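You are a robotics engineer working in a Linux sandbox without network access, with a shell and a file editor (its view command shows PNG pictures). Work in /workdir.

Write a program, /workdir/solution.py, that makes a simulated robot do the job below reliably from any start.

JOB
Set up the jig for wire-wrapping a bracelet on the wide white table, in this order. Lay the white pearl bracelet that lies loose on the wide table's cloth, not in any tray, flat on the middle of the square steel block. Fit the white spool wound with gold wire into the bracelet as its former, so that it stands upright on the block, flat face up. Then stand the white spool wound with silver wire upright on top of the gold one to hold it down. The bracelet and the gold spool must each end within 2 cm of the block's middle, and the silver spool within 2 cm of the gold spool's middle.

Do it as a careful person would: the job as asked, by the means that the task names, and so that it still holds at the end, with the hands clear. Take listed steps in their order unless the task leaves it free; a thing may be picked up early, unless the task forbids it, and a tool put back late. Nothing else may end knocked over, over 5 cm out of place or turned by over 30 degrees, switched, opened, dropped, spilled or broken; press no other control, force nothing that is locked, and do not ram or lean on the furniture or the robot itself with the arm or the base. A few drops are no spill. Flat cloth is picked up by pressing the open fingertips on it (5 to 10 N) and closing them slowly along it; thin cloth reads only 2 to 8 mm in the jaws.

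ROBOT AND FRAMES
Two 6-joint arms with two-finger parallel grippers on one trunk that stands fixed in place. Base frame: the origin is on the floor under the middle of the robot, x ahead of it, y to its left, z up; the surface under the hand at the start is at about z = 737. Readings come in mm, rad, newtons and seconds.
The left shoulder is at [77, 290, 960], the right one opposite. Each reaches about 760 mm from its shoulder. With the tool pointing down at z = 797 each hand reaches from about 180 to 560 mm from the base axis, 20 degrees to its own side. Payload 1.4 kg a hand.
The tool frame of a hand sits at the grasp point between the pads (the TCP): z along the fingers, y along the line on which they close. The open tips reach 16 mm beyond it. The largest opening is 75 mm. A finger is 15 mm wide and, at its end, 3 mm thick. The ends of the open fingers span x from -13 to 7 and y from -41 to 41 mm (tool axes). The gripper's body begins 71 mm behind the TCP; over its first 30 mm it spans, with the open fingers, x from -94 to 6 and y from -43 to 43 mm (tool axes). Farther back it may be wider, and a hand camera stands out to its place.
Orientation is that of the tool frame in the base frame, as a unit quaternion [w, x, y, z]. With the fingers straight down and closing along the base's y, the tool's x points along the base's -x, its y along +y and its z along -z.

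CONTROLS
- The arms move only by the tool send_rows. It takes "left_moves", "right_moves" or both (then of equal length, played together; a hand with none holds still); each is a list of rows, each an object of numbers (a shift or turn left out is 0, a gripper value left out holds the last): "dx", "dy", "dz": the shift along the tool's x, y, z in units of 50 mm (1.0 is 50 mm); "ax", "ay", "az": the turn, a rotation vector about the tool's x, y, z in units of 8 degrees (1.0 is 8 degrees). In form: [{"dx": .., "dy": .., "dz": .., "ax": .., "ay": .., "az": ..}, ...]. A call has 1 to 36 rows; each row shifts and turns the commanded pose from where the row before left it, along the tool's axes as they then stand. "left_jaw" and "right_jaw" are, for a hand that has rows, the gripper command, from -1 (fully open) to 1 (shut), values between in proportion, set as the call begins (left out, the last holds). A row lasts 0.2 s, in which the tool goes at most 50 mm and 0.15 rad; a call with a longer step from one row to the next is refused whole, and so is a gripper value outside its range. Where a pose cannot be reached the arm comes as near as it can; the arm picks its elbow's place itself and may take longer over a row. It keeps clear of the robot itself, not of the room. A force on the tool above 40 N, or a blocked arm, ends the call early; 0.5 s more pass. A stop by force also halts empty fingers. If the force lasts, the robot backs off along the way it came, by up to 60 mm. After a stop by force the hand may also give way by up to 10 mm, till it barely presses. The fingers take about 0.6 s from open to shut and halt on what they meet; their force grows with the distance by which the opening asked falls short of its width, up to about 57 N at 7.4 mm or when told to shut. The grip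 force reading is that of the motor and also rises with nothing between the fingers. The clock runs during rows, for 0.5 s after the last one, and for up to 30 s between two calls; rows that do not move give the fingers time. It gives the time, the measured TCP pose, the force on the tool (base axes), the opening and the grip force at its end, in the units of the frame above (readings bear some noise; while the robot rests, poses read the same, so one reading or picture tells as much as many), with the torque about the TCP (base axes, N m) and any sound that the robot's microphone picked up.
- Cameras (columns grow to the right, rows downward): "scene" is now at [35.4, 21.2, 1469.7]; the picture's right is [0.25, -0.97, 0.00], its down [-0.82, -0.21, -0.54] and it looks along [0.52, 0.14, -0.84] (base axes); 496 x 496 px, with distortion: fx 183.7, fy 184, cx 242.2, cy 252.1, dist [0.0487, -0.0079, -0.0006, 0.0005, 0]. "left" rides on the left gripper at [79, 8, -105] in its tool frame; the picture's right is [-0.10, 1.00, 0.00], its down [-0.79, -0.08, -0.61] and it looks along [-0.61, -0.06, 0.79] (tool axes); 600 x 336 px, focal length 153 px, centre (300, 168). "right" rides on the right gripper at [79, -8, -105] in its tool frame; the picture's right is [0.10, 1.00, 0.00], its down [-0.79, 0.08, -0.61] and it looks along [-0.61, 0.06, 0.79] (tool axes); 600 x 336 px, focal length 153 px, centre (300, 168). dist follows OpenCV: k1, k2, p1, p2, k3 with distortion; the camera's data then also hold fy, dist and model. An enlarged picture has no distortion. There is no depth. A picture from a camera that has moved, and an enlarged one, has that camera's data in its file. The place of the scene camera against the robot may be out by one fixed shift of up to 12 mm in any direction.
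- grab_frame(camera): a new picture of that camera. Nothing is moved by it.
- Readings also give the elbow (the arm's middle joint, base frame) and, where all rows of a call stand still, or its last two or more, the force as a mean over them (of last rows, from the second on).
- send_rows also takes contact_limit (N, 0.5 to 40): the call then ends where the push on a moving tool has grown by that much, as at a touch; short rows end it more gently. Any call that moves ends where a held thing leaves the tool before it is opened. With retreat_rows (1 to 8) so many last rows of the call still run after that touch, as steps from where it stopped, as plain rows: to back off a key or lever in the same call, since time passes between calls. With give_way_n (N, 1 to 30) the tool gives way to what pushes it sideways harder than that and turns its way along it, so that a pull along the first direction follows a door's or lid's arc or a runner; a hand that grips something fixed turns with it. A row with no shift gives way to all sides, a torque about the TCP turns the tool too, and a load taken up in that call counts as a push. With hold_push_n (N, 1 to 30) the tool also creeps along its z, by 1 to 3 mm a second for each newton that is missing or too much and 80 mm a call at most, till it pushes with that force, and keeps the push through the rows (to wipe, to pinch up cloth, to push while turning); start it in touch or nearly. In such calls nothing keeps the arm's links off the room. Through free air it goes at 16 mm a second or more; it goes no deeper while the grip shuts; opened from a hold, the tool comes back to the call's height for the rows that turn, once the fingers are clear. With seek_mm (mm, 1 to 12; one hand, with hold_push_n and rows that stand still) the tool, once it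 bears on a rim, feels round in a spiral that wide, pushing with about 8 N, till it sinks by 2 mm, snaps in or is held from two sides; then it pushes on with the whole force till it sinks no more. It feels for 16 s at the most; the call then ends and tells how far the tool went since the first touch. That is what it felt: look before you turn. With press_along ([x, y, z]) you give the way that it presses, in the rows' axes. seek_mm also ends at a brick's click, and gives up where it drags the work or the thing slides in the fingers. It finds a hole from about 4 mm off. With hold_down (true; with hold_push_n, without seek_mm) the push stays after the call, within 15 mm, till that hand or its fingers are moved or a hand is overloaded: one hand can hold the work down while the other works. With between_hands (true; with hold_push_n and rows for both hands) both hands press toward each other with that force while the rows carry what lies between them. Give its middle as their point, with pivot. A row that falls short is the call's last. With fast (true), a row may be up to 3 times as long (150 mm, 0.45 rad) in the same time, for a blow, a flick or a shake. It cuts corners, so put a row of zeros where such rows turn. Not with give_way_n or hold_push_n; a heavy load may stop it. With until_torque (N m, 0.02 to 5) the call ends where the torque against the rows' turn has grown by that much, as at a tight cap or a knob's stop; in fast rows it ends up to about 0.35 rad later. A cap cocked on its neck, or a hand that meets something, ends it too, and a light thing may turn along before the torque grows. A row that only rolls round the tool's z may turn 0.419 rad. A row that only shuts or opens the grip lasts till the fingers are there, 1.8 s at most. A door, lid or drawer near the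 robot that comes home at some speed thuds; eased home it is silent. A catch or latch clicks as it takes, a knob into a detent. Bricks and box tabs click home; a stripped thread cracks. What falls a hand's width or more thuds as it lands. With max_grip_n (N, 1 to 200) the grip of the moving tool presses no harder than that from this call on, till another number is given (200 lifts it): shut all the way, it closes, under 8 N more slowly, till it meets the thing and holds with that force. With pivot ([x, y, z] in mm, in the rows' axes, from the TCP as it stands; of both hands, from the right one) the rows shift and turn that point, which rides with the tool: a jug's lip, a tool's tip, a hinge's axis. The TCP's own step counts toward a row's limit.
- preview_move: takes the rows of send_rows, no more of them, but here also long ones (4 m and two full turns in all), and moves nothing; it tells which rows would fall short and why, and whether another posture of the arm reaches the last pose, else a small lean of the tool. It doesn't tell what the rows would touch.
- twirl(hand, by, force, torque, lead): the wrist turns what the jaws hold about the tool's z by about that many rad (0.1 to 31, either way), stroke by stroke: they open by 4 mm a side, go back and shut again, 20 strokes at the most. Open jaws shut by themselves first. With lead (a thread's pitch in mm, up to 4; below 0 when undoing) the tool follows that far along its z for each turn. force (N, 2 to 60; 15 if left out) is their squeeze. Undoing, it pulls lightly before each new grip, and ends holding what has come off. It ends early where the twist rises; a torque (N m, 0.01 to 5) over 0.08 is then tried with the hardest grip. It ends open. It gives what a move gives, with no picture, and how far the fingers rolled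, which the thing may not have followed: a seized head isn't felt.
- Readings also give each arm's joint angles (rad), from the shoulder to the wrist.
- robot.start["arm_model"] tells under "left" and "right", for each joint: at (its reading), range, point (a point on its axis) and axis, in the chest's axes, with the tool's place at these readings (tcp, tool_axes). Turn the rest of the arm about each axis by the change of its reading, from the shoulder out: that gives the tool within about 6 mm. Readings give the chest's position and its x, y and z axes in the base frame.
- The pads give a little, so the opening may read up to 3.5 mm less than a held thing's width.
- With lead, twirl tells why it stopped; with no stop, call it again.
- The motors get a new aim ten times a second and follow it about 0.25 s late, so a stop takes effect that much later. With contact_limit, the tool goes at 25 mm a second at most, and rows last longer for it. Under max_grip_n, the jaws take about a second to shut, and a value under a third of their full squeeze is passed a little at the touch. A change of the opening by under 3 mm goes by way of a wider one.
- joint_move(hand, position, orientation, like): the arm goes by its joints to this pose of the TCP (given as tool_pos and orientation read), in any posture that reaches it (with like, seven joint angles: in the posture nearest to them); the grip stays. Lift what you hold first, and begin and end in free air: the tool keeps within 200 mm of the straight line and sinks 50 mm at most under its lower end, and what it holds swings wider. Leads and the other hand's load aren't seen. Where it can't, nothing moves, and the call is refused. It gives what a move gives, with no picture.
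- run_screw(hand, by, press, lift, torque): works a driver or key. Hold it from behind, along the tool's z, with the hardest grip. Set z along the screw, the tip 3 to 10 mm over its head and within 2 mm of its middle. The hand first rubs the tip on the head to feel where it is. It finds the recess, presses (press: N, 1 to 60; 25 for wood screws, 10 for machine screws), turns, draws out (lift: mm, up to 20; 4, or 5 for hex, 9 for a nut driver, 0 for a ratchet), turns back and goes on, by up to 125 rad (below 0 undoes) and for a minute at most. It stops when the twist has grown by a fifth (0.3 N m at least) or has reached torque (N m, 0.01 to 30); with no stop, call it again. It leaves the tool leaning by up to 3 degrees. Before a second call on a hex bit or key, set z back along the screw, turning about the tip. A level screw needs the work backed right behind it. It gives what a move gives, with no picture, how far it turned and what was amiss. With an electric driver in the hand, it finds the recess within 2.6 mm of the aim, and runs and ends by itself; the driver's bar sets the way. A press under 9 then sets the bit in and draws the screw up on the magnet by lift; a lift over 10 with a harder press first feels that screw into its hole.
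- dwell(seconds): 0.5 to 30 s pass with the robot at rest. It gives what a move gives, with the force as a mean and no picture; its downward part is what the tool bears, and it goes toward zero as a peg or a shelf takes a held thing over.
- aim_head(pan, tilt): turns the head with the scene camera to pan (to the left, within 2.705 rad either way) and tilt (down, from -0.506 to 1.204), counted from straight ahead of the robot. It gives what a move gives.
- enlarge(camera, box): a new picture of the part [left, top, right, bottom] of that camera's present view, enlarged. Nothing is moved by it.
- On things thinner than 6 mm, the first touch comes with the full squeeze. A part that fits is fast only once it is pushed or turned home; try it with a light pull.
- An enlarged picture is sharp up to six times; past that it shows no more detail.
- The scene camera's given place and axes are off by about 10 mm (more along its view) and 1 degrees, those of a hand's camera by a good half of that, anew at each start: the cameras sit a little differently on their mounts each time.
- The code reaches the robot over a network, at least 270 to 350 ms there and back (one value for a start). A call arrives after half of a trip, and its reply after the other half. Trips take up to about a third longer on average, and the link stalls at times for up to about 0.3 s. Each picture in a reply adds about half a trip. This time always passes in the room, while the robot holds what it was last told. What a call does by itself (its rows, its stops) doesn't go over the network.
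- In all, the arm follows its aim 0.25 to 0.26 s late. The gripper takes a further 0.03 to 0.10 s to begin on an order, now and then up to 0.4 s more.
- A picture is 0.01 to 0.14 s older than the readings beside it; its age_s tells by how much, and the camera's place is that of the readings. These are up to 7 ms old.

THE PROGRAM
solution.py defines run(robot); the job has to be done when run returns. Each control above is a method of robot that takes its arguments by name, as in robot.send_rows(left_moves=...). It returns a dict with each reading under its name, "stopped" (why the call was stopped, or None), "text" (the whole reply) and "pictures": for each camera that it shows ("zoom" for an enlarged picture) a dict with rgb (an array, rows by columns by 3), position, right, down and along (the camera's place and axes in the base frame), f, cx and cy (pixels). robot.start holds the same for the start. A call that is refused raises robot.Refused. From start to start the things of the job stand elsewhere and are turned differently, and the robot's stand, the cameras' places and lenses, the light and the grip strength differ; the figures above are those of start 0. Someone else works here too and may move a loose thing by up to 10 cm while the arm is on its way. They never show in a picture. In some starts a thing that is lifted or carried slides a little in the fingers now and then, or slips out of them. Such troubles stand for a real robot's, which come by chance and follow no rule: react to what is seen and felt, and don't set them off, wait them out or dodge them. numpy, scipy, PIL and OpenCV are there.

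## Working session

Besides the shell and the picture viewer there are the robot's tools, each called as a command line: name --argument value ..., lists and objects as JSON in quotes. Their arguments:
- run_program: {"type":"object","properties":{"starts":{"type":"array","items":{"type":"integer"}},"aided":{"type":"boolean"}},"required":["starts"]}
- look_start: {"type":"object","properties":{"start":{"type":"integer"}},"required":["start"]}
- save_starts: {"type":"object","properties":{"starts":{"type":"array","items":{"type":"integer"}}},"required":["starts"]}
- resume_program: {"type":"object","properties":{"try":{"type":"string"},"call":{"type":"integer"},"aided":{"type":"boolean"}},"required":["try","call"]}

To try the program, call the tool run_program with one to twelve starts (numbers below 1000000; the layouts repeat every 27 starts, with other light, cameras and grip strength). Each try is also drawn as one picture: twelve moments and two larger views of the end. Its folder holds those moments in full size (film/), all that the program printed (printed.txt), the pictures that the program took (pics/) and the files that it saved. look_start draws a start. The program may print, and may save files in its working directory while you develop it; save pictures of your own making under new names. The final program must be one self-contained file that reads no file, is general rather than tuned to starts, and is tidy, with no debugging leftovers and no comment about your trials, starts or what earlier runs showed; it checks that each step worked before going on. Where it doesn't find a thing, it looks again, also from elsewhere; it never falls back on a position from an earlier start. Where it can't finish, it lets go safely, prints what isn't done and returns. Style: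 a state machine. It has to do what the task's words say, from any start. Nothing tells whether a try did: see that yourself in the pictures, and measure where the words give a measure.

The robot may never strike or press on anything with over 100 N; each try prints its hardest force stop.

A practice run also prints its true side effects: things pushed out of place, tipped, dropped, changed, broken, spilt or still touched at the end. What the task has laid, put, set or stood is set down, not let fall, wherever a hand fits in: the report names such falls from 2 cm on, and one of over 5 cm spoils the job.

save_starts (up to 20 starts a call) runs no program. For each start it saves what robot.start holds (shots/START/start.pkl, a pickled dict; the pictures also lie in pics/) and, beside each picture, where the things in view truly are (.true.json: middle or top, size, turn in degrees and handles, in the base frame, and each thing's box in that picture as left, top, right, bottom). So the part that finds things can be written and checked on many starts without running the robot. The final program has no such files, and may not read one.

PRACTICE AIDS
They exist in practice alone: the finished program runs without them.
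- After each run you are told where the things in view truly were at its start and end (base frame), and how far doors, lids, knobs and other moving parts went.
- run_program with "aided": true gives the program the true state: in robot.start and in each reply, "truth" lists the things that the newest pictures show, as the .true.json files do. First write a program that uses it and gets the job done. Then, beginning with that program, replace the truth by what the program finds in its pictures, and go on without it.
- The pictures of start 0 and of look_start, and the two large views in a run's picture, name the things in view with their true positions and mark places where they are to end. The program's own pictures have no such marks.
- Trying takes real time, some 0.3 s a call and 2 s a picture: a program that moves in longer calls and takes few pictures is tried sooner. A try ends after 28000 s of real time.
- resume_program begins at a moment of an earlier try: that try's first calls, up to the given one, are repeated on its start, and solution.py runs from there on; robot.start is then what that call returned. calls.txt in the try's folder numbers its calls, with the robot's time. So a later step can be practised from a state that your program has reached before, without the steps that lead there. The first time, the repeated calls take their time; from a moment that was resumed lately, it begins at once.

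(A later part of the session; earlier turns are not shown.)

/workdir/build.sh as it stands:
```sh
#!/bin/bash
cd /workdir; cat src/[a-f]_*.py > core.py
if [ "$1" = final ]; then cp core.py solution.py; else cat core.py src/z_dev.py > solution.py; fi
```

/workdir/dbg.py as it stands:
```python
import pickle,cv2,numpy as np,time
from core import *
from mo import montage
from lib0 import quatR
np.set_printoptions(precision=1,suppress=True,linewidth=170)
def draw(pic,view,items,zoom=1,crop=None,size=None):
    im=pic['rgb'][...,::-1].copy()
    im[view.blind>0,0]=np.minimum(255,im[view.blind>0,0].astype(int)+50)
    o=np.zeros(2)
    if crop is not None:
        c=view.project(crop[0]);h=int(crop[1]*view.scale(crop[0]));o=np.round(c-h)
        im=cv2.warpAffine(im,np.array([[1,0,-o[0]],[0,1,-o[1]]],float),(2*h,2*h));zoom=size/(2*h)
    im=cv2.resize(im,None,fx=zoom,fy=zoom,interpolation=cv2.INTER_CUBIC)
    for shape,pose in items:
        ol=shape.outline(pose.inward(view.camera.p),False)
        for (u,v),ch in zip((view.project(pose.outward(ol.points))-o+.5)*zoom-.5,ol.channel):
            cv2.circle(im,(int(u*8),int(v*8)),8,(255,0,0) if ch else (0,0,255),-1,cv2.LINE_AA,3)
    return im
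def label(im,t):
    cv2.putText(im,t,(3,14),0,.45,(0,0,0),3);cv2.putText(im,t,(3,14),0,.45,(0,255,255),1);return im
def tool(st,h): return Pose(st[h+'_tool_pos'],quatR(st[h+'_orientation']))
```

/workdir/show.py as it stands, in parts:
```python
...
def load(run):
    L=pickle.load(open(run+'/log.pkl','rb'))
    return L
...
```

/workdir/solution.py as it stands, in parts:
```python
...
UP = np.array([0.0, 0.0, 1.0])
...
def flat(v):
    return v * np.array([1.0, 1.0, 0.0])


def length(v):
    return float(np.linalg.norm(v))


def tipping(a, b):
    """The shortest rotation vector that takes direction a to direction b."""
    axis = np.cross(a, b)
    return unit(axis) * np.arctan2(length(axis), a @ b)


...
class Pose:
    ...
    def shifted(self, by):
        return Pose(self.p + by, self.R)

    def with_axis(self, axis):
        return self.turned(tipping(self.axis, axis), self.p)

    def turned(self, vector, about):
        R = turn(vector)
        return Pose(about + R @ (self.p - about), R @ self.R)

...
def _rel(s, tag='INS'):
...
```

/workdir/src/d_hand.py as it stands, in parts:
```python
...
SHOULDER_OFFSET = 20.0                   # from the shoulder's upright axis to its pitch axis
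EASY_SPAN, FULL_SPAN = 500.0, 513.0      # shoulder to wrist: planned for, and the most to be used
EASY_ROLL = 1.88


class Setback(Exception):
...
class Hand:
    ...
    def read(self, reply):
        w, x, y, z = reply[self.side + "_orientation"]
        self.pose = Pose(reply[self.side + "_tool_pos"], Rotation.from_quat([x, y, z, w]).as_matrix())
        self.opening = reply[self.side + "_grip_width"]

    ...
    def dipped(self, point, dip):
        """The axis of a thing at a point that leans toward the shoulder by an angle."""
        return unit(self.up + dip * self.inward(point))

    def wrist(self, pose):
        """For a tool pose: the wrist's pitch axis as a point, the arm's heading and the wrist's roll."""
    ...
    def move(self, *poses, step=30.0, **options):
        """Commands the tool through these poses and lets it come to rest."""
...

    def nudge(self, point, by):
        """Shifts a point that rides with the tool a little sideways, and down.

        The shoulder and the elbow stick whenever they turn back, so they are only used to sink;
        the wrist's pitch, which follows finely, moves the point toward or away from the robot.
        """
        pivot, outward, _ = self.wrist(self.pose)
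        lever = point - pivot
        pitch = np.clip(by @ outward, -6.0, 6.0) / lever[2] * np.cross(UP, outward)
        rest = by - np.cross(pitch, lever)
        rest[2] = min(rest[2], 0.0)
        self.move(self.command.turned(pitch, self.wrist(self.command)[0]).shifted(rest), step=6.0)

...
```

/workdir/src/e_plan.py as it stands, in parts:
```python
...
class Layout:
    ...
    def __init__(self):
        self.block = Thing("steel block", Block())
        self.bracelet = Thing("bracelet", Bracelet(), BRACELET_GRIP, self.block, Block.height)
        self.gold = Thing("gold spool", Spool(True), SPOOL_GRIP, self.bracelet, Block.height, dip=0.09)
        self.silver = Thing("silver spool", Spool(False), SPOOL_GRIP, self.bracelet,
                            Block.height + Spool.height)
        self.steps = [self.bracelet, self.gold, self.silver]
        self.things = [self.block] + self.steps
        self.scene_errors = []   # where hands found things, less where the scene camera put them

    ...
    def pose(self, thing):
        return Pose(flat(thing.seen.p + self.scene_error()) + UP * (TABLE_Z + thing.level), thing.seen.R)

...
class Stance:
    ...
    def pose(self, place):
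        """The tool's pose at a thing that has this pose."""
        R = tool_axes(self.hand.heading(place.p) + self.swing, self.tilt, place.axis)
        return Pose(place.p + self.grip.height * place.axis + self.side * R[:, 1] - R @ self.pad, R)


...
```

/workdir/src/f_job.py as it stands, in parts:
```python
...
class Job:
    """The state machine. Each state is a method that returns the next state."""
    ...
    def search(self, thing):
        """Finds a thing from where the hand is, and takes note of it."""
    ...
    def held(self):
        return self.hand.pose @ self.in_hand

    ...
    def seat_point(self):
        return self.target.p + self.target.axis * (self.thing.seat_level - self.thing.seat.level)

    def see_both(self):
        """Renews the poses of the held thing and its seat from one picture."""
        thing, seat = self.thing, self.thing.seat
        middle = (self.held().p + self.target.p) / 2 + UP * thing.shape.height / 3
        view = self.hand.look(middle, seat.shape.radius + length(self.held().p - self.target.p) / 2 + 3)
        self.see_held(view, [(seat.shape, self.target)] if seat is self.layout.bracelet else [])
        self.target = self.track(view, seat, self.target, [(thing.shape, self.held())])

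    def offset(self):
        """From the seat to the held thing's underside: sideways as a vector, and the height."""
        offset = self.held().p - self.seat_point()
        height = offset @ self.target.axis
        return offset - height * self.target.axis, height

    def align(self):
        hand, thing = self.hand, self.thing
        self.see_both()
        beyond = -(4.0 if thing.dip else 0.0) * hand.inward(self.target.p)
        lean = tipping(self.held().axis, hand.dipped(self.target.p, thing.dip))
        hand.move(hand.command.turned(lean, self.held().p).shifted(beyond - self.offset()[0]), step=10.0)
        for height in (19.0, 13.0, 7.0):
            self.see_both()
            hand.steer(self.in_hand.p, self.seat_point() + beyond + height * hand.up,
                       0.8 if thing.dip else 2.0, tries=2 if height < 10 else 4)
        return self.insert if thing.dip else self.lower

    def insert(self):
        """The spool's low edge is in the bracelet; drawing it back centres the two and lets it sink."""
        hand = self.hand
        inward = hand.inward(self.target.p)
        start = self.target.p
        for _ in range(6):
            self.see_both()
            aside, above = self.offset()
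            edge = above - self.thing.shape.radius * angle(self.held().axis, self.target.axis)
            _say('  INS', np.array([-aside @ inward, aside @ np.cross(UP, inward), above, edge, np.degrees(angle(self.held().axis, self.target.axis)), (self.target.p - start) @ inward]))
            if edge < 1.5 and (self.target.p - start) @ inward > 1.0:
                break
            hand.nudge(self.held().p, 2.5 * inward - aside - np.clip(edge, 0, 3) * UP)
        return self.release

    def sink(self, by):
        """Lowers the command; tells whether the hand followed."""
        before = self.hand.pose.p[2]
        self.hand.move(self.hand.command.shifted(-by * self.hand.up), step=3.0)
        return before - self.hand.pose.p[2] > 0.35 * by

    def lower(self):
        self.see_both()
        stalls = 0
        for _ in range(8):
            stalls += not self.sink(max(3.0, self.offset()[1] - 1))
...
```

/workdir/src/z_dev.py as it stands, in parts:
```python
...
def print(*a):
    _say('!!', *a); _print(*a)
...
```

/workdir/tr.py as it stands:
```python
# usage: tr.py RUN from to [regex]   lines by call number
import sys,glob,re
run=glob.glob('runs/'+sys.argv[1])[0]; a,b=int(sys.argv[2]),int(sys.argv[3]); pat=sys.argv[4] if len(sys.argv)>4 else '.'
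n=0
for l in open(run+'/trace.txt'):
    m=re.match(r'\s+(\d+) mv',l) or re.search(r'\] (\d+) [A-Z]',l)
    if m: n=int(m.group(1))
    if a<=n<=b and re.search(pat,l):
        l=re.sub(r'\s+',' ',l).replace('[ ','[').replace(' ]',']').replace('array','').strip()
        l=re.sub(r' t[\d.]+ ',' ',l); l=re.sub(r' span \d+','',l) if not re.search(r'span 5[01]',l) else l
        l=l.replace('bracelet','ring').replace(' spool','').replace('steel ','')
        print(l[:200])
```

```bash
cd /workdir; python3 tr.py '013_start0' 0 999 'INS|PROBE|!!'; echo; python3 tr.py '013_start3' 0 999 'INS|PROBE|!!'
```

```text
== PROBE 0 0
INS out 0.2 lat 0.2 h 9.2 lean 1.0 -0.4 lag -2 -1 4 ring 511.5 | T 0.2 0.1 9 tilt 2 0 r 409,-75
INS out 0.8 lat 0.4 h 7.2 lean 1.1 -0.2 lag -1 -1 5 ring 511.8 | T 0.2 0.0 7 tilt 2 0 r 409,-75
INS out 2.7 lat 0.6 h 7.1 lean 1.5 -0.3 lag 0 -1 8 ring 511.9 | T 1.8 0.0 7 tilt 2 0 r 409,-75
INS out 3.4 lat 1.0 h 6.8 lean 2.0 -0.4 lag 2 -1 11 ring 513.5 | T 2.6 0.7 7 tilt 3 0 r 410,-76
INS out 3.7 lat 1.1 h 6.7 lean 2.5 -0.4 lag 4 -0 13 ring 514.9 | T 2.7 0.7 7 tilt 3 0 r 411,-77
INS out 4.4 lat 1.1 h 6.3 lean 3.3 -0.4 lag 6 -1 16 ring 517.9 | T 2.9 0.7 7 tilt 4 0 r 413,-79
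== PROBE -2 0
INS out -1.3 lat 0.7 h 8.9 lean 0.7 -0.3 lag -2 0 3 ring 512.0 | T -1.9 0.8 9 tilt 2 0 r 409,-76
INS out -0.2 lat 0.6 h 8.8 lean 0.8 -0.2 lag -1 0 5 ring 512.2 | T -0.5 0.8 9 tilt 2 0 r 409,-76
INS out 1.1 lat 0.7 h 7.0 lean 1.1 -0.2 lag -0 0 7 ring 511.9 | T -0.4 0.8 7 tilt 2 0 r 409,-76
INS out 3.3 lat 1.0 h 6.9 lean 1.8 -0.3 lag 2 -0 9 ring 512.1 | T 1.8 0.0 7 tilt 2 0 r 409,-76
INS out 2.7 lat 0.7 h 7.0 lean 2.0 -0.2 lag 4 0 12 ring 514.1 | T 2.6 0.7 7 tilt 3 0 r 410,-77
INS out 4.2 lat 1.1 h 6.4 lean 2.8 -0.3 lag 6 0 15 ring 516.2 | T 2.8 0.7 7 tilt 4 0 r 412,-79
== PROBE 2 0
INS out 2.1 lat 0.5 h 10.9 lean 0.5 -0.2 lag 0 0 6 ring 510.6 | T 2.3 0.7 11 tilt 1 0 r 407,-75
INS out 1.6 lat 0.4 h 7.9 lean 0.4 -0.1 lag -0 1 6 ring 510.6 | T 1.5 -0.0 8 tilt 1 0 r 407,-75
INS out 2.8 lat 0.4 h 7.5 lean 0.7 -0.1 lag 1 -0 8 ring 510.4 | T 3.0 -0.1 7 tilt 2 0 r 407,-75
INS out 3.0 lat 0.4 h 7.4 lean 0.8 -0.1 lag 1 -0 11 ring 510.5 | T 3.0 -0.1 7 tilt 2 0 r 407,-75
INS out 3.9 lat 0.9 h 7.0 lean 1.6 -0.3 lag 4 0 14 ring 513.2 | T 3.2 -0.0 7 tilt 2 0 r 409,-77
== PROBE -3.5 0
INS out -3.3 lat 0.3 h 10.4 lean 0.7 -0.2 lag -1 -1 6 ring 507.2 | T -4.1 0.2 11 tilt 2 0 r 405,-73
INS out -3.1 lat 0.2 h 8.5 lean 0.7 -0.1 lag 0 -1 7 ring 507.3 | T -4.1 0.2 9 tilt 2 0 r 405,-73
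INS out -3.1 lat 0.0 h 8.2 lean -0.3 -0.2 lag 1 -1 9 ring 507.4 | T -2.9 0.1 8 tilt 1 0 r 405,-73
INS out -1.5 lat 0.3 h 8.3 lean -0.1 -0.3 lag 2 -1 12 ring 507.5 | T -1.4 0.1 8 tilt 1 0 r 405,-73
INS out -0.8 lat 0.2 h 7.5 lean -1.6 -0.5 lag 4 -1 14 ring 507.6 | T -1.0 0.9 8 tilt 1 0 r 405,-73
== PROBE 0 2.2
INS out 0.5 lat 2.4 h 8.1 lean 0.7 -0.1 lag -0 0 4 ring 501.0 | T 0.9 2.1 8 tilt 2 0 r 400,-68
INS out 0.6 lat 2.4 h 8.1 lean 0.7 -0.1 lag -0 0 6 ring 501.0 | T 0.9 2.1 8 tilt 2 0 r 400,-68
INS out 1.5 lat 2.4 h 8.3 lean 1.1 -0.1 lag 1 0 9 ring 501.1 | T 1.8 2.8 8 tilt 2 0 r 401,-68
INS out 1.7 lat 2.4 h 8.4 lean 1.4 -0.1 lag 3 0 12 ring 502.7 | T 1.8 2.8 8 tilt 2 0 r 402,-69
INS out 2.2 lat 2.5 h 8.4 lean 1.9 -0.1 lag 5 0 15 ring 504.8 | T 2.6 2.1 8 tilt 3 0 r 403,-71
== PROBE 3.5 0
INS out 3.9 lat -0.4 h 10.5 lean 0.2 -0.1 lag -3 1 3 ring 498.8 | T 3.6 -0.8 10 tilt 1 0 r 399,-67
INS out 4.4 lat -0.4 h 8.8 lean 0.3 -0.1 lag -2 1 4 ring 498.8 | T 3.6 -0.8 9 tilt 1 0 r 399,-67
INS out 6.5 lat -0.3 h 7.7 lean 0.7 0.1 lag -1 1 5 ring 498.8 | T 5.8 -0.2 8 tilt 2 0 r 399,-67
INS out 7.6 lat -0.3 h 7.7 lean 1.2 -0.0 lag 0 1 8 ring 498.8 | T 7.3 -0.2 8 tilt 2 0 r 399,-67
INS out 7.9 lat -0.2 h 7.6 lean 1.6 0.1 lag 2 1 11 ring 500.4 | T 7.4 -0.3 8 tilt 2 0 r 400,-68
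INS out 8.4 lat -0.2 h 7.5 lean 2.2 0.2 lag 4 1 13 ring 502.4 | T 8.3 0.4 7 tilt 3 0 r 402,-69
INS out 9.0 lat 0.0 h 7.3 lean 2.8 0.1 lag 7 1 16 ring 505.0 | T 8.4 -1.0 7 tilt 4 0 r 403,-71

== PROBE 0 0
INS out 1.2 lat -0.8 h 10.2 lean -0.4 0.1 lag -2 1 -5 ring 612.5 | T 0.8 -0.5 10 tilt 1 0 r 591,5
INS out 1.9 lat -1.5 h 13.4 lean -0.5 -0.0 lag -1 0 2 ring 612.6 | T 1.6 -1.0 13 tilt 1 0 r 591,5
INS out 1.5 lat -1.4 h 12.1 lean -0.5 -0.1 lag 1 0 3 ring 612.3 | T 1.6 -1.0 12 tilt 1 0 r 591,5
INS out -0.3 lat -1.5 h 8.4 lean -0.8 -0.1 lag 1 -0 3 ring 612.7 | T 0.2 -1.3 8 tilt 0 0 r 591,5
INS out 1.7 lat -1.5 h 8.2 lean -0.7 0.1 lag 2 -0 5 ring 612.3 | T 1.6 -1.0 8 tilt 0 0 r 591,5
INS out 1.8 lat -1.4 h 8.3 lean -0.9 0.1 lag 2 0 8 ring 612.4 | T 1.5 -1.0 8 tilt 0 0 r 591,5
INS out 5.6 lat -1.9 h 8.2 lean 0.2 0.3 lag 6 -2 11 ring 612.6 | T 5.8 -2.1 8 tilt 1 0 r 591,5
INS out 5.7 lat -1.8 h 8.1 lean 0.4 0.3 lag 6 -0 14 ring 612.9 | T 6.3 -1.3 8 tilt 1 0 r 591,5
INS out 6.5 lat -2.0 h 8.0 lean 1.3 0.6 lag 10 -1 17 ring 616.1 | T 6.9 -2.7 8 tilt 2 0 r 594,3
== PROBE -2 0
INS out -1.1 lat -0.5 h 11.9 lean 1.2 -0.4 lag -1 -0 -0 ring 615.9 | T -1.1 -0.3 12 tilt 2 0 r 594,4
INS out -1.3 lat -0.9 h 11.7 lean 1.0 -0.3 lag -1 -1 2 ring 615.0 | T -1.6 -1.2 11 tilt 2 0 r 594,4
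INS out -1.3 lat -1.1 h 9.7 lean 0.8 -0.1 lag -1 -2 3 ring 615.4 | T -1.7 -1.2 9 tilt 2 0 r 594,4
INS out -1.1 lat -1.0 h 8.8 lean 0.8 -0.1 lag 1 -2 6 ring 616.1 | T -0.3 -0.9 9 tilt 2 0 r 594,4
INS out 1.3 lat -1.0 h 8.1 lean -0.4 0.2 lag 3 -2 8 ring 615.8 | T 1.6 -1.0 8 tilt 0 0 r 594,4
INS out 2.5 lat -0.9 h 7.9 lean -0.1 0.3 lag 4 -3 10 ring 615.6 | T 2.6 -1.5 8 tilt 0 0 r 594,4
INS out 4.4 lat -0.8 h 8.0 lean 0.5 -0.0 lag 6 -3 13 ring 615.6 | T 4.1 -1.1 8 tilt 1 0 r 594,4
INS out 4.8 lat -0.7 h 8.0 lean 0.6 0.1 lag 6 -2 16 ring 615.7 | T 5.5 -0.7 8 tilt 1 0 r 594,4
== PROBE 2 0
INS out 2.0 lat 0.0 h 7.9 lean 1.0 0.2 lag 1 -2 4 ring 616.1 | T 2.5 -0.2 8 tilt 1 0 r 594,4
INS out 3.5 lat 0.1 h 7.9 lean 1.5 0.3 lag 2 -1 7 ring 616.3 | T 3.9 0.2 8 tilt 2 0 r 594,4
INS out 4.1 lat 0.1 h 8.0 lean 1.6 0.1 lag 3 -2 10 ring 616.3 | T 4.8 -0.2 8 tilt 2 0 r 594,4
INS out 4.5 lat 0.1 h 8.0 lean 1.8 0.2 lag 3 -2 12 ring 616.1 | T 4.5 1.1 8 tilt 2 0 r 595,4
INS out 5.7 lat 0.1 h 8.2 lean 2.4 0.3 lag 5 -1 15 ring 617.4 | T 5.5 0.6 8 tilt 3 0 r 596,3
== PROBE -3.5 0
INS out -4.1 lat -0.5 h 8.7 lean 0.5 -0.3 lag -2 -1 3 ring 617.8 | T -3.5 -0.2 9 tilt 1 0 r 595,3
INS out -3.6 lat -0.6 h 8.7 lean 0.5 -0.3 lag -2 -1 6 ring 617.8 | T -2.6 -0.7 9 tilt 1 0 r 595,3
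INS out -1.7 lat -0.6 h 8.8 lean 1.0 -0.2 lag -0 -1 9 ring 617.7 | T -2.0 0.1 9 tilt 2 0 r 596,3
INS out 3.8 lat -0.4 h 8.2 lean 0.7 -0.2 lag 5 -1 12 ring 617.6 | T 3.3 -0.6 8 tilt 1 0 r 596,3
INS out 4.0 lat -0.4 h 8.3 lean 0.9 -0.2 lag 5 -1 14 ring 617.4 | T 3.3 -0.5 8 tilt 1 0 r 596,3
INS out 5.1 lat -0.6 h 8.3 lean 1.2 -0.2 lag 6 -1 17 ring 617.5 | T 4.7 -0.2 8 tilt 1 0 r 596,3
== PROBE 0 2.2
INS out 0.2 lat 3.2 h 9.1 lean 0.9 0.0 lag -1 -1 3 ring 617.5 | T -0.1 3.6 9 tilt 1 0 r 596,3
INS out 0.1 lat 3.2 h 8.4 lean 0.7 -0.0 lag -1 -0 5 ring 617.7 | T -0.1 3.6 8 tilt 1 0 r 596,3
INS out 1.3 lat 3.2 h 8.1 lean 0.4 -0.1 lag 0 -0 8 ring 617.7 | T 0.7 3.1 8 tilt 1 0 r 596,3
INS out 2.5 lat 3.2 h 8.1 lean 0.3 -0.1 lag 2 -0 11 ring 618.0 | T 2.0 3.5 8 tilt 1 0 r 596,3
INS out 4.2 lat 3.2 h 8.2 lean 0.6 -0.3 lag 3 0 14 ring 617.6 | T 4.3 3.5 8 tilt 1 0 r 596,3
INS out 6.4 lat 3.1 h 8.2 lean 0.8 -0.2 lag 5 -0 17 ring 617.7 | T 6.6 3.3 8 tilt 1 0 r 596,3
== PROBE 3.5 0
INS out 3.8 lat 1.1 h 9.4 lean 1.8 -0.4 lag -3 -1 -2 ring 618.1 | T 4.5 1.2 9 tilt 2 0 r 596,3
INS out 4.0 lat 1.1 h 9.5 lean 1.8 -0.4 lag -3 -1 1 ring 618.1 | T 4.5 1.2 9 tilt 2 0 r 596,3
INS out 4.5 lat 1.1 h 8.5 lean 2.0 -0.3 lag -2 -0 3 ring 618.3 | T 4.5 1.2 8 tilt 2 0 r 596,3
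INS out 6.6 lat 1.2 h 8.4 lean 2.5 -0.3 lag -1 -1 6 ring 618.3 | T 6.9 1.1 8 tilt 3 0 r 596,3
INS out 7.1 lat 1.1 h 8.4 lean 2.6 -0.4 lag -0 -0 9 ring 618.4 | T 8.3 1.5 8 tilt 3 0 r 596,3
INS out 8.1 lat 1.2 h 8.6 lean 2.9 -0.5 lag 1 -1 12 ring 618.9 | T 9.2 1.1 8 tilt 3 0 r 596,3
INS out 8.5 lat 1.3 h 8.6 lean 3.5 -0.4 lag 4 -1 14 ring 620.8 | T 9.8 1.9 8 tilt 4 0 r 598,2
```

```bash
cd /workdir; python3 - <<'E'
import re
s=open('src/d_hand.py').read()
a=s.index('    def nudge('); b=s.index('    # sight')
s=s[:a]+'''    # Fine moves. The joints stick whenever they turn back, so each way is left to a single joint:
    # down to the shoulder, left and right to the base, in and out to the wrist's pitch.

    def slope(self, point):
        """By how much the wrist's pitch lowers a point of the tool frame for each mm inward."""
        pivot, outward, _ = self.wrist(self.pose)
        lever = self.pose.outward(point) - pivot
        return lever @ outward / -lever[2]

    def nudge(self, point, by=np.zeros(3), down=0.0):
        """Shifts a point of the tool frame by a level vector, and lowers it."""
        pivot, outward, _ = self.wrist(self.command)
        across, place = np.cross(UP, outward), self.command.outward(point)
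        reach = (place - self.shoulder) @ outward
        if down > 0:
            down += max(0.0, SINKING_LAG - self.lag())
        self.move(self.command.turned(by @ outward / (place - pivot)[2] * across, pivot)
                  .turned(down / reach * across, self.shoulder + SHOULDER_OFFSET * outward)
                  .turned(by @ across / reach * UP, self.shoulder), step=4.0)

    def lag(self):
        """How far the tool is above its command."""
        return self.pose.p[2] - self.command.p[2]

    def steer(self, point, goal, within, tries=8):
        """Brings a point of the tool frame down to a goal, by the readings."""
        for _ in range(tries):
            wanted = goal - self.pose.outward(point)
            excess = self.slope(point) * (wanted @ -self.inward(goal)) - wanted[2]
            if excess < 1.0 and length(flat(wanted)) < within:
                return
            self.nudge(point, flat(wanted), max(1.5, excess - 1.5) if excess >= 1.0 else 0.0)

'''+s[b:]
s=s.replace("EASY_ROLL = 1.88\n","EASY_ROLL = 1.88\nSINKING_LAG = 1.0                        # the tool only sinks once its command is this far below it\n")
open('src/d_hand.py','w').write(s)

s=open('src/f_job.py').read()
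a=s.index('    def align('); b=s.index('    def sink(')
s=s[:a]+'''    def align(self):
        hand, thing = self.hand, self.thing
        self.see_both()
        outward = -hand.inward(self.target.p)
        beyond = 5.0 * outward if thing.dip else np.zeros(3)
        lean = tipping(self.held().axis, hand.dipped(self.target.p, thing.dip))
        hand.move(hand.command.turned(lean, self.held().p).shifted(beyond - self.offset()[0]), step=10.0)
        last = 9.3 + length(beyond) * hand.slope(self.in_hand.p) if thing.dip else 7.0
        for height in (last + 6, last, last):
            self.see_both()
            _rel(self, 'ALN')
            hand.steer(self.in_hand.p, self.seat_point() + beyond + height * hand.up, 1.0 if thing.dip else 2.0)
        return self.insert if thing.dip else self.lower

    def insert(self):
        """The spool's low edge goes into the bracelet and draws it along, which centres the two."""
        hand = self.hand
        inward = hand.inward(self.target.p)
        start = self.target.p
        self.see_both()
        _rel(self)
        hand.nudge(self.in_hand.p, 3.0 * inward - self.offset()[0])
        for _ in range(3):
            self.see_both()
            _rel(self, 'HOOK')
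            if (self.target.p - start) @ inward > 1.0 or self.offset()[0] @ inward > 1.5:
                break
            hand.nudge(self.in_hand.p, 2.0 * inward)
        for _ in range(8):
            hand.nudge(self.in_hand.p, 0.5 * inward, 2.5)
            self.see_both()
            _rel(self)
            if self.offset()[1] < 2.0 or hand.lag() > 12:
                break
        return self.release

'''+s[b:]
open('src/f_job.py','w').write(s)
s=open('src/e_plan.py').read()
s=s.replace('dip=0.09','dip=0.15')
open('src/e_plan.py','w').write(s)
E
cat > probe1.py <<'E'

_inspect = Job.inspect
def _again(self):
    _inspect(self)
    if self.thing.name != 'gold spool': return self.survey
    self.count = getattr(self, 'count', 0) + 1
    if self.count >= 4: return None
    self.thing.placed = False; self.thing.disturbed = True
    self.target = self.search(self.thing)
    self.thing.disturbed = False
    self.target = self.target.with_axis(self.hand.up)
    return self.descend
Job.inspect = _again
_seat = Job.seat_point
def _sp(self):
    p = _seat(self)
    return p - 12 * self.hand.inward(p) if self.thing.name == 'bracelet' else p
Job.seat_point = _sp
E
./build.sh; cat probe1.py >> solution.py; python3 -c "import solution"
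```

```text
(no output)
```

run_program --starts '[0,3,5]' --aided true

```text
start 0: the program ran to its end; ended at 338 s after 280 calls; force stops 0; side effects: wire spool is still touched; picture: runs/014_start0/film.png
truly, at the start (base frame, mm): pearl bracelet middle [538.0, -46.0, 749.0], turned 20.0 degrees; steel bench block middle [409.0, -75.0, 755.0], turned 164.0 degrees; wire spool middle [604.0, 93.0, 758.0], turned -98.0 degrees; wire spool middle [364.0, 41.0, 758.0], turned 161.0 degrees; silicone mat middle [510.0, 311.0, 746.0], turned 7.0 degrees; lemon napkin middle [510.0, 311.0, 745.0], its own corners [[384.0, 164.0, 745.0], [629.0, 158.0, 745.0], [636.0, 458.0, 745.0], [391.0, 464.0, 745.0]], 100% lying open; silicone mat middle [500.0, -410.0, 746.0], turned -1.0 degrees; gingham napkin middle [500.0, -410.0, 745.0], its own corners [[374.0, -557.0, 745.0], [619.0, -563.0, 745.0], [626.0, -263.0, 745.0], [381.0, -257.0, 745.0]], 100% lying open
truly, at the end (base frame, mm): pearl bracelet middle [383.0, -35.0, 767.0], turned 18.0 degrees; steel bench block middle [409.0, -75.0, 755.0], turned 164.0 degrees; wire spool middle [380.0, -32.0, 781.0], turned -120.0 degrees; wire spool middle [364.0, 41.0, 758.0], turned 161.0 degrees; silicone mat middle [500.0, -410.0, 746.0], turned -1.0 degrees; gingham napkin middle [500.0, -410.0, 745.0], its own corners [[374.0, -557.0, 745.0], [619.0, -563.0, 745.0], [626.0, -263.0, 745.0], [381.0, -257.0, 745.0]], 100% lying open; stirring stick middle [697.0, 113.0, 746.0], turned 25.0 degrees; silicone mat middle [510.0, 311.0, 746.0], turned 7.0 degrees; lemon napkin middle [510.0, 311.0, 745.0], its own corners [[384.0, 164.0, 745.0], [629.0, 158.0, 745.0], [636.0, 458.0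, 745.0], [391.0, 464.0, 745.0]], 100% lying open; stirring stick middle [712.0, 120.0, 746.0], turned 25.0 degrees; resin bottle cap middle [507.0, -685.0, 806.0], turned -17.0 degrees; small resin bottle middle [507.0, -685.0, 770.0], turned -17.0 degrees; ultraviolet torch button middle [564.0, -737.0, 838.0], slid to -0.0 (shut 0.0, open 2.0); stirring stick middle [681.0, -501.0, 746.0], turned 13.0 degrees
truly, parts that move: ultraviolet torch button slides from 0 (shut) to 2 (open) mm: -0 at the start, -0 to -0 on the way, -0 at the end; jet lighter trigger slides from 0 (shut) to 2 (open) mm: -0 at the start, -0 to -0 on the way, -0 at the end
insert: the bracelet is no longer where it was seen

start 3: the program ran to its end; ended at 49 s after 35 calls; force stops 0; side effects: bangle is still touched; picture: runs/014_start3/film.png
truly, at the start (base frame, mm): pearl bracelet middle [452.0, -118.0, 749.0], turned -126.0 degrees; steel bench block middle [586.0, 6.0, 755.0], turned 176.0 degrees; wire spool middle [461.0, 125.0, 758.0], turned 70.0 degrees; wire spool middle [411.0, 6.0, 758.0], turned -142.0 degrees; silicone mat middle [450.0, -360.0, 746.0], turned -1.0 degrees; gingham napkin middle [450.0, -360.0, 745.0], its own corners [[324.0, -507.0, 745.0], [569.0, -513.0, 745.0], [576.0, -213.0, 745.0], [331.0, -207.0, 745.0]], 100% lying open; silicone mat middle [460.0, 361.0, 746.0], turned 7.0 degrees; lemon napkin middle [460.0, 361.0, 745.0], its own corners [[334.0, 214.0, 745.0], [579.0, 208.0, 745.0], [586.0, 508.0, 745.0], [341.0, 514.0, 745.0]], 100% lying open; stirring stick middle [647.0, 163.0, 746.0], turned 25.0 degrees; stirring stick middle [662.0, 170.0, 746.0], turned 25.0 degrees
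truly, at the end (base frame, mm): pearl bracelet middle [595.0, 0.0, 800.0], turned -114.0 degrees; steel bench block middle [586.0, 6.0, 755.0], turned 176.0 degrees; wire spool middle [461.0, 125.0, 758.0], turned 70.0 degrees; wire spool middle [411.0, 6.0, 758.0], turned -142.0 degrees; stirring stick middle [647.0, 163.0, 746.0], turned 25.0 degrees; stirring stick middle [662.0, 170.0, 746.0], turned 25.0 degrees; bangle middle [811.0, 1.0, 762.0], turned 37.0 degrees; bangle middle [811.0, 1.0, 754.0], turned 56.0 degrees; silicone mat middle [450.0, -360.0, 746.0], turned -1.0 degrees; gingham napkin middle [450.0, -360.0, 745.0], its own corners [[324.0, -507.0, 745.0], [569.0, -513.0, 745.0], [576.0, -213.0, 745.0], [331.0, -207.0, 745.0]], 100% lying open; ribbed vase middle [839.0, 139.0, 807.0], turned 0.0 degrees; bead bracelet middle [869.0, 54.0, 754.0], turned 30.0 degrees; resin bottle cap middle [457.0, -635.0, 806.0], turned -17.0 degrees; long china tray middle [839.0, 159.0, 756.0], turned 0.0 degrees; boxwood posy middle [834.0, 154.0, 880.0], turned 0.0 degrees; jet lighter middle [778.0, -286.0, 799.0], turned 93.0 degrees
truly, parts that move: ultraviolet torch button slides from 0 (shut) to 2 (open) mm: -0 at the start, -0 to -0 on the way, -0 at the end; jet lighter trigger slides from 0 (shut) to 2 (open) mm: -0 at the start, -0 to -0 on the way, -0 at the end
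align: the left arm stopped: out of reach

start 5: the program ran to its end; ended at 7 s after 5 calls; force stops 0; side effects: none; picture: runs/014_start5/film.png
truly, at the start (base frame, mm): pearl bracelet middle [391.0, 2.0, 749.0], turned 66.0 degrees; steel bench block middle [525.0, 60.0, 755.0], turned -4.0 degrees; wire spool middle [623.0, 51.0, 758.0], turned 77.0 degrees; wire spool middle [406.0, 133.0, 758.0], turned 91.0 degrees; resin bottle cap middle [507.0, -585.0, 806.0], turned -17.0 degrees; silicone mat middle [500.0, -310.0, 746.0], turned -1.0 degrees; gingham napkin middle [500.0, -310.0, 745.0], its own corners [[374.0, -457.0, 745.0], [619.0, -463.0, 745.0], [626.0, -163.0, 745.0], [381.0, -157.0, 745.0]], 100% lying open; small resin bottle middle [507.0, -585.0, 770.0], turned -17.0 degrees; necklace cord middle [461.0, -656.0, 746.0]; ultraviolet torch middle [564.0, -637.0, 790.0], turned 48.0 degrees; silicone mat middle [510.0, 411.0, 746.0], turned 7.0 degrees; lemon napkin middle [510.0, 411.0, 745.0], its own corners [[384.0, 264.0, 745.0], [629.0, 258.0, 745.0], [636.0, 558.0, 745.0], [391.0, 564.0, 745.0]], 100% lying open
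truly, at the end (base frame, mm): pearl bracelet middle [391.0, 2.0, 749.0], turned 66.0 degrees; steel bench block middle [525.0, 60.0, 755.0], turned -4.0 degrees; wire spool middle [623.0, 51.0, 758.0], turned 77.0 degrees; wire spool middle [406.0, 133.0, 758.0], turned 91.0 degrees; silicone mat middle [510.0, 411.0, 746.0], turned 7.0 degrees; lemon napkin middle [510.0, 411.0, 745.0], its own corners [[384.0, 264.0, 745.0], [629.0, 258.0, 745.0], [636.0, 558.0, 745.0], [391.0, 564.0, 745.0]], 100% lying open; silicone mat middle [500.0, -310.0, 746.0], turned -1.0 degrees; gingham napkin middle [500.0, -310.0, 745.0], its own corners [[374.0, -457.0, 745.0], [619.0, -463.0, 745.0], [626.0, -163.0, 745.0], [381.0, -157.0, 745.0]], 100% lying open; resin bottle cap middle [507.0, -585.0, 806.0], turned -17.0 degrees; small resin bottle middle [507.0, -585.0, 770.0], turned -17.0 degrees; necklace cord middle [461.0, -656.0, 746.0]; ultraviolet torch middle [564.0, -637.0, 790.0], turned 48.0 degrees; stirring stick middle [681.0, -401.0, 746.0], turned 13.0 degrees; ultraviolet torch button middle [563.0, 742.0, 838.0], slid to -0.0 (shut 0.0, open 2.0); stirring stick middle [697.0, -398.0, 746.0], turned 13.0 degrees
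truly, parts that move: ultraviolet torch button slides from 0 (shut) to 2 (open) mm: -0 at the start, -0 to -0 on the way, -0 at the end
survey: the gold spool is not in sight
Traceback (most recent call last):
  File "solution.py", line 1257, in run
    try: Job(_Rec(robot)).run()
         ~~~~~~~~~~~~~~~~~~~~^^
  File "solution.py", line 877, in run
    state = state()
  File "solution.py", line 1234, in w
    r = g(self, *a, **k)
  File "solution.py", line 1189, in recover
    hand, thing = self.hand, self.thing
                  ^^^^^^^^^
  File "solution.py", line 885, in hand
    return self.stance.hand
           ^^^^^^^^^^^^^^^^
AttributeError: 'NoneType' object has no attribute 'hand'
```

```bash
cd /workdir; python3 tr.py '014_start0' 0 999 'INS|ALN|HOOK|REL gold|!!'; echo; python3 tr.py '014_start3' 25 999 | cut -c1-170; head -8 runs/011_start5/trace.txt | cut -c1-250; python3 show.py 014_start5 1 2 all
```

```text
ALN out 2.1 lat -1.5 h 25.7 lean 0.7 -0.3 lag -1 1 1 ring 412.9 | T 11.5 -120.2 -45 tilt 0 2 r 420,-66
ALN out -0.6 lat -0.4 h 10.4 lean -0.5 0.0 lag -0 1 2 ring 413.6 | T 12.7 -121.4 -30 tilt 0 0 r 419,-68
ALN out -1.2 lat 0.0 h 4.7 lean -0.9 -0.3 lag 1 -0 1 ring 413.4 | T 13.9 -121.7 -24 tilt 0 0 r 418,-69
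ALN out 3.6 lat 2.9 h 15.5 lean 8.8 -0.2 lag -4 2 -8 ring 513.9 | T 4.1 3.6 15 tilt 10 0 r 418,-68
ALN out 5.5 lat 1.0 h 16.4 lean 9.0 -0.1 lag -6 3 -9 ring 514.1 | T 5.6 0.7 16 tilt 10 0 r 418,-68
ALN out 4.8 lat -0.8 h 12.6 lean 8.7 0.1 lag -0 1 5 ring 513.7 | T 5.5 -0.8 13 tilt 10 0 r 418,-68
INS out 6.2 lat -0.3 h 8.7 lean 9.1 -0.2 lag -2 0 2 ring 513.8 | T 5.6 -0.7 9 tilt 9 0 r 418,-68
HOOK out 0.6 lat -0.1 h 6.6 lean 7.2 -0.2 lag 1 1 3 ring 512.4 | T 0.2 0.0 7 tilt 8 0 r 418,-67
INS out 0.8 lat -0.2 h 5.2 lean 6.9 0.0 lag 0 1 4 ring 510.0 | T 0.1 0.0 5 tilt 8 0 r 417,-66
INS out 0.9 lat -0.2 h 5.0 lean 6.8 0.0 lag 2 1 6 ring 510.7 | T 0.1 0.0 5 tilt 8 0 r 417,-66
INS out 0.8 lat -0.2 h 5.0 lean 6.8 0.0 lag 4 1 9 ring 510.9 | T 0.1 0.0 5 tilt 8 0 r 417,-66
INS out 0.9 lat -0.2 h 5.0 lean 6.9 -0.0 lag 5 1 11 ring 511.3 | T 0.8 -0.7 5 tilt 8 0 r 417,-67
INS out 1.0 lat -0.2 h 5.0 lean 6.9 0.0 lag 7 1 13 ring 511.4 | T 0.8 -0.7 5 tilt 8 0 r 417,-67
REL gold [1.2 -2. 2.8] [8.7 -8. 23.1] 9.061794340739556
ALN out 11.4 lat -0.6 h 30.5 lean 11.4 -0.4 lag -0 -1 4 ring 502.3 | T 11.7 -0.7 30 tilt 13 0 r 410,-61
ALN out 5.8 lat -0.0 h 17.1 lean 9.6 -0.1 lag -3 -1 1 ring 502.4 | T 5.0 -0.0 17 tilt 11 0 r 410,-61
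ALN out 6.3 lat 0.5 h 12.1 lean 9.5 -0.1 lag -1 -0 4 ring 502.4 | T 5.7 0.7 12 tilt 10 0 r 410,-61
INS out 5.5 lat 0.9 h 10.2 lean 9.4 -0.2 lag -2 0 2 ring 502.5 | T 4.2 0.7 11 tilt 10 0 r 410,-61
HOOK out -0.1 lat -0.2 h 7.5 lean 7.5 -0.0 lag -1 0 2 ring 500.1 | T -0.4 -0.7 8 tilt 8 0 r 408,-60
INS out 0.2 lat -0.0 h 7.0 lean 7.6 -0.1 lag 0 1 4 ring 500.0 | T -0.4 -0.7 7 tilt 8 0 r 408,-60
INS out 0.3 lat -0.1 h 3.4 lean 6.9 -0.0 lag -1 1 3 ring 496.9 | T -0.6 -0.7 4 tilt 8 0 r 406,-58
INS out 0.3 lat -0.1 h 3.4 lean 6.7 -0.1 lag 1 1 5 ring 496.9 | T 0.1 0.0 3 tilt 8 0 r 406,-57
INS out 0.4 lat -0.2 h 3.4 lean 6.8 -0.0 lag 2 1 8 ring 496.8 | T 0.1 0.0 3 tilt 8 0 r 406,-57
INS out 0.5 lat -0.1 h 3.3 lean 6.8 -0.1 lag 3 -0 10 ring 496.8 | T 0.1 0.0 3 tilt 8 0 r 406,-57
INS out 0.5 lat -0.2 h 3.4 lean 6.8 -0.0 lag 5 0 12 ring 496.7 | T 0.1 0.0 3 tilt 8 0 r 406,-57
REL gold [-0.7 -0.4 -1.3] [15.5 -0.5 15.] 3.9955999384889385
ALN out 5.6 lat 0.9 h 11.7 lean 10.1 -0.9 lag -6 1 -8 ring 485.7 | T 3.7 0.2 12 tilt 11 0 r 398,-50
ALN out 4.7 lat 0.4 h 12.0 lean 9.8 -0.7 lag -5 1 -8 ring 485.9 | T 3.6 0.1 12 tilt 11 0 r 398,-50
ALN out 4.8 lat 0.4 h 12.0 lean 9.8 -0.7 lag -5 1 -8 ring 485.9 | T 3.6 0.1 12 tilt 11 0 r 398,-50
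INS out 4.8 lat 0.4 h 12.0 lean 9.8 -0.7 lag -5 1 -8 ring 485.9 | T 3.6 0.1 12 tilt 11 0 r 398,-50
HOOK out -0.0 lat 0.2 h 9.5 lean 8.7 -0.7 lag -3 2 -7 ring 485.3 | T -0.2 0.9 10 tilt 10 0 r 397,-49
HOOK out -0.2 lat -0.0 h 9.5 lean 8.6 -0.7 lag -3 2 -6 ring 484.4 | T -0.2 -0.5 10 tilt 10 0 r 396,-49
INS out -0.4 lat -0.2 h 8.3 lean 7.6 -0.8 lag -2 2 1 ring 480.8 | T -1.1 0.2 8 tilt 9 0 r 394,-47
INS out -0.3 lat -0.1 h 8.1 lean 7.6 -0.8 lag -1 2 4 ring 480.7 | T -0.4 0.9 8 tilt 9 0 r 394,-46
INS out -0.1 lat -0.2 h 3.9 lean 6.7 -0.7 lag -2 2 2 ring 477.7 | T 0.1 0.2 4 tilt 8 0 r 392,-44
INS out 0.4 lat -0.1 h 3.8 lean 6.8 -0.7 lag 0 2 5 ring 477.6 | T 0.1 0.2 4 tilt 8 0 r 392,-44
INS out 0.5 lat -0.1 h 3.7 lean 6.6 -0.8 lag 2 1 7 ring 477.7 | T 0.1 0.2 4 tilt 8 0 r 392,-44
INS out 0.7 lat -0.2 h 3.6 lean 6.6 -0.7 lag 3 2 9 ring 477.6 | T 0.1 0.2 4 tilt 8 0 r 392,-44
INS out 0.8 lat -0.2 h 3.5 lean 6.5 -0.7 lag 4 2 12 ring 477.5 | T 0.0 0.2 4 tilt 8 0 r 392,-44
INS out 0.7 lat -0.2 h 2.6 lean 4.3 -0.7 lag 7 1 13 ring 477.5 | T 1.0 0.2 3 tilt 6 0 r 392,-44
REL gold [0. 0.4 -0.9] [20. 9.9 20.3] 4.8770847570283555
ALN out 3.9 lat 0.9 h 17.6 lean 7.8 0.6 lag -4 1 -8 ring 469.9 | T 1.8 -0.1 17 tilt 13 4 r 385,-39
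ALN out 5.3 lat 0.2 h 19.0 lean 8.4 0.8 lag -5 2 -9 ring 469.9 | T 3.3 -0.2 19 tilt 13 4 r 385,-39
ALN out 4.7 lat -0.5 h 12.1 lean 8.1 0.5 lag -4 1 -1 ring 469.9 | T 3.2 -1.5 12 tilt 13 4 r 385,-39
INS out 4.7 lat -0.5 h 12.1 lean 8.1 0.5 lag -4 1 -1 ring 469.9 | T 3.2 -1.5 12 tilt 13 4 r 385,-39
HOOK out 0.2 lat -0.4 h 9.9 lean 7.1 0.2 lag -1 1 -0 ring 469.9 | T -1.2 -1.4 9 tilt 12 4 r 385,-39
HOOK out 0.7 lat -0.1 h 9.5 lean 7.2 0.2 lag 0 1 1 ring 469.9 | T -1.2 -1.4 9 tilt 12 4 r 385,-39
HOOK out -1.3 lat -1.3 h 7.4 lean 6.1 -0.9 lag -3 1 -1 ring 466.0 | T -2.9 0.3 8 tilt 11 22 r 384,-36
INS out -1.1 lat -1.0 h 7.2 lean 5.2 -0.5 lag -1 1 3 ring 465.3 | T -3.1 0.2 8 tilt 11 23 r 383,-36
INS out -0.9 lat -1.5 h 5.2 lean 4.5 -0.0 lag -1 1 2 ring 464.0 | T -2.5 -0.7 5 tilt 11 25 r 382,-35
INS out -0.8 lat -1.2 h 5.1 lean 4.5 0.0 lag 1 1 5 ring 463.7 | T -3.2 0.1 5 tilt 11 25 r 383,-35
!! insert: the ring is no longer where it was seen

track ring [454.1 -126.7 748.] d [-0.2 -0.1 -0.2] lean [0.5 -2.3] 25 Br0.49/0.9
26 mv l p [422.6 -131.9 765.7] d [1.5 0.3 -0.5] lag [4.5 -1.7 8.8] F [-3.8, 4.6, 1.2] w 8.0 39.1
held [2.1 32.3 20.1] lean [-0.1 -0.] 27 Br0.43/0.9 beads [6.4 -0.2 13.7] [-0.7 -0.9 17.4]
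== carry ring
28 mv l p [417.3 -125.7 785.7] d [-4.8 6.9 19.4] lag [-0.8 4.5 -12.2] F [0.5, -1.4, -2.3] w 8.0 39.2
29 mv l p [417.6 -126.5 807.6] d [0.3 -0.8 21.9] lag [-0.5 3.7 -12.7] F [-2.0, 1.7, -2.0] w 8.0 38.8
held [2.2 32.4 20.3] lean [1.7 1.5] 30 Br0.31/0.9 beads [6.2 -0.2 14.] [-0.9 -0.8 17.7]
31 mv l p [560.2 -13.1 814.4] d [142.9 113.4 6.2] lag [1.3 0.7 4.4] F [-6.6, 4.2, -0.1] w 8.0 38.8 span 503
held [2.2 32.4 20.3] lean [-0.1 -0.3] 32 Br0.42/0.9 beads [6.2 -0.2 14.] [-0.9 -0.8 17.7]
search block [593.1 0.6 745.6] lean [1.1 -1.9] 33 Bl0.57/0.7 Bl0.64/0.8 Bl0.32/0.7 Bl0.13/0.7 mount [0.1 2.8 10.1]
== align ring
held [2. 32.8 20.6] lean [-0.5 -1.1] 34 Br0.33/0.9 beads [5.8 0.1 14.8] [-1.3 -0.4 18.4]
track block [592.9 0.7 745.5] d [-0.2 0.1 -0.1] lean [1.5 -1.6] 34 Br0.33/0.9 Bl0.65/0.9
OFFSET [-9.9 5.2] 31.2
35 mv l p [567.8 -17.6 816.1] d [7.7 -3.6 1.6] lag [0. 0. 0.] F [3.3, -2.6, -0.5] w 8.0 38.9 span 515
!! align: the left arm stopped: out of reach
== recover ring
   1 mv l t2.1 p [ 328.1  398.9 1001.2] d [ 40.1 231.  -14.9] lag [-1.7 -1.   1. ] F [-3.0, -1.4, -1.1] w 74.7 0.0 span 418  
   2 mv r t3.7 p [ 327.9 -401.8  999.8] d [47.8 33.1 41.1] lag [-1.9 -1.7 -0.4] F [-3.9, 0.0, -2.0] w 74.9 0.2 span 418  
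   3 mv l t8.0 p [441.8 -28.3 883.8] d [ 113.7 -427.2 -117.4] lag [1.8 1.7 3.8] F [-2.7, 3.1, -0.2] w 74.7 0.0 span 483  
   4 mv l t9.3 p [441.4 -28.6 883.3] d [-0.4 -0.3 -0.5] lag [2.6 2.4 4.2] F [-4.0, 3.4, -0.3] w 74.7 0.0 span 483  
   5 mv l t10.7 p [439.7 -29.7 882.2] d [-1.7 -1.1 -1.1] lag [2.1 2.2 4. ] F [-4.9, 5.3, 0.1] w 74.7 0.1 span 483  
   6 mv l t11.9 p [438.9 -30.9 880.6] d [-0.8 -1.2 -1.6] lag [2.6 2.  3.4] F [-4.7, 4.2, -1.3] w 74.7 0.0 span 484  
   7 mv l t13.2 p [437.3 -32.5 880.8] d [-1.6 -1.6  0.2] lag [2.2 1.3 4.5] F [0.4, 0.3, 0.1] w 74.7 0.0 span 484  
   8 mv l t14.6 p [435.5 -33.  878.7] d [-1.8 -0.5 -2.1] lag [1.6 1.7 3.3] F [-4.5, 5.5, -1.8] w 74.7 0.1 span 484  
```

View /workdir/v/m.png

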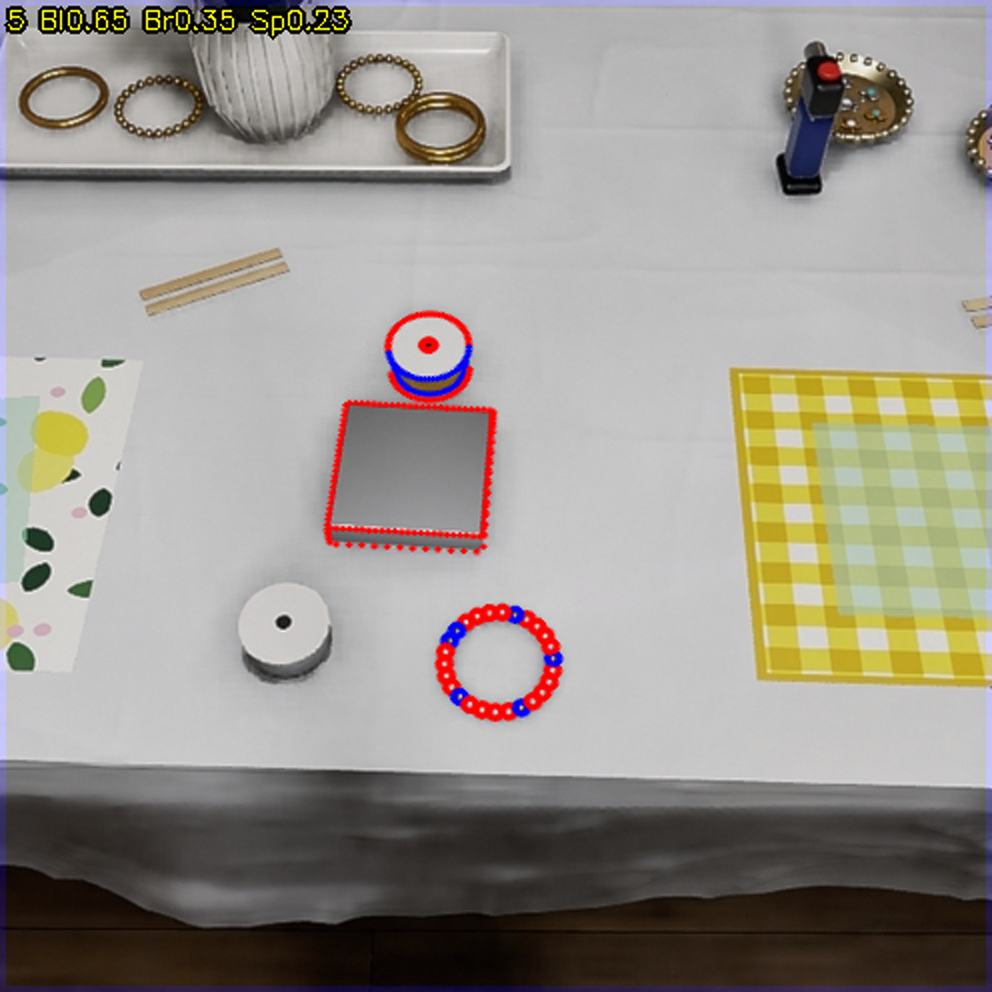

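```bash
cd /workdir; python3 - <<'E'
import json,glob,collections,numpy as np
D=collections.defaultdict(list)
for k in range(27):
    seen=set()
    for f in glob.glob(f'shots/{k}/pics/*.true.json'):
        for t in json.load(open(f))['things']:
            key=(t['name'],tuple(t['centre']))
            if key in seen: continue
            seen.add(key); c=t['centre']
            if abs(c[1])<520 and c[0]<900: D[t['name']].append(c+[t.get('foot_top_z',[0,c[2]])[1]]+t.get('size',[0,0,0])[:2])
for n,v in D.items():
    v=np.array(v); i=np.argmin(np.hypot(v[:,0]-450,v[:,1])); print(f'{n:28s}',len(v),'x',v[:,0].min(),v[:,0].max(),'top',v[:,3].max(),'nearest',v[i,:2],'size',v[i,4:])
E
```

```text
pearl bracelet               27 x 322.0 609.0 top 753.0 nearest [391.   2.] size [74. 74.]
steel bench block            27 x 346.0 616.0 top 765.0 nearest [433. -10.] size [100. 100.]
wire spool                   54 x 302.0 688.0 top 771.0 nearest [427. -23.] size [56. 56.]
silicone mat                 52 x 450.0 560.0 top 747.0 nearest [ 450. -310.] size [150. 190.]
lemon napkin                 25 x 460.0 560.0 top 745.0 nearest [460. 311.] size [0. 0.]
gingham napkin               27 x 450.0 550.0 top 745.0 nearest [ 450. -310.] size [0. 0.]
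stirring stick               43 x 631.0 747.0 top 747.0 nearest [647. 113.] size [ 10. 110.]
jet lighter                  2 x 778.0 778.0 top 853.0 nearest [ 778. -286.] size [32. 59.]
```

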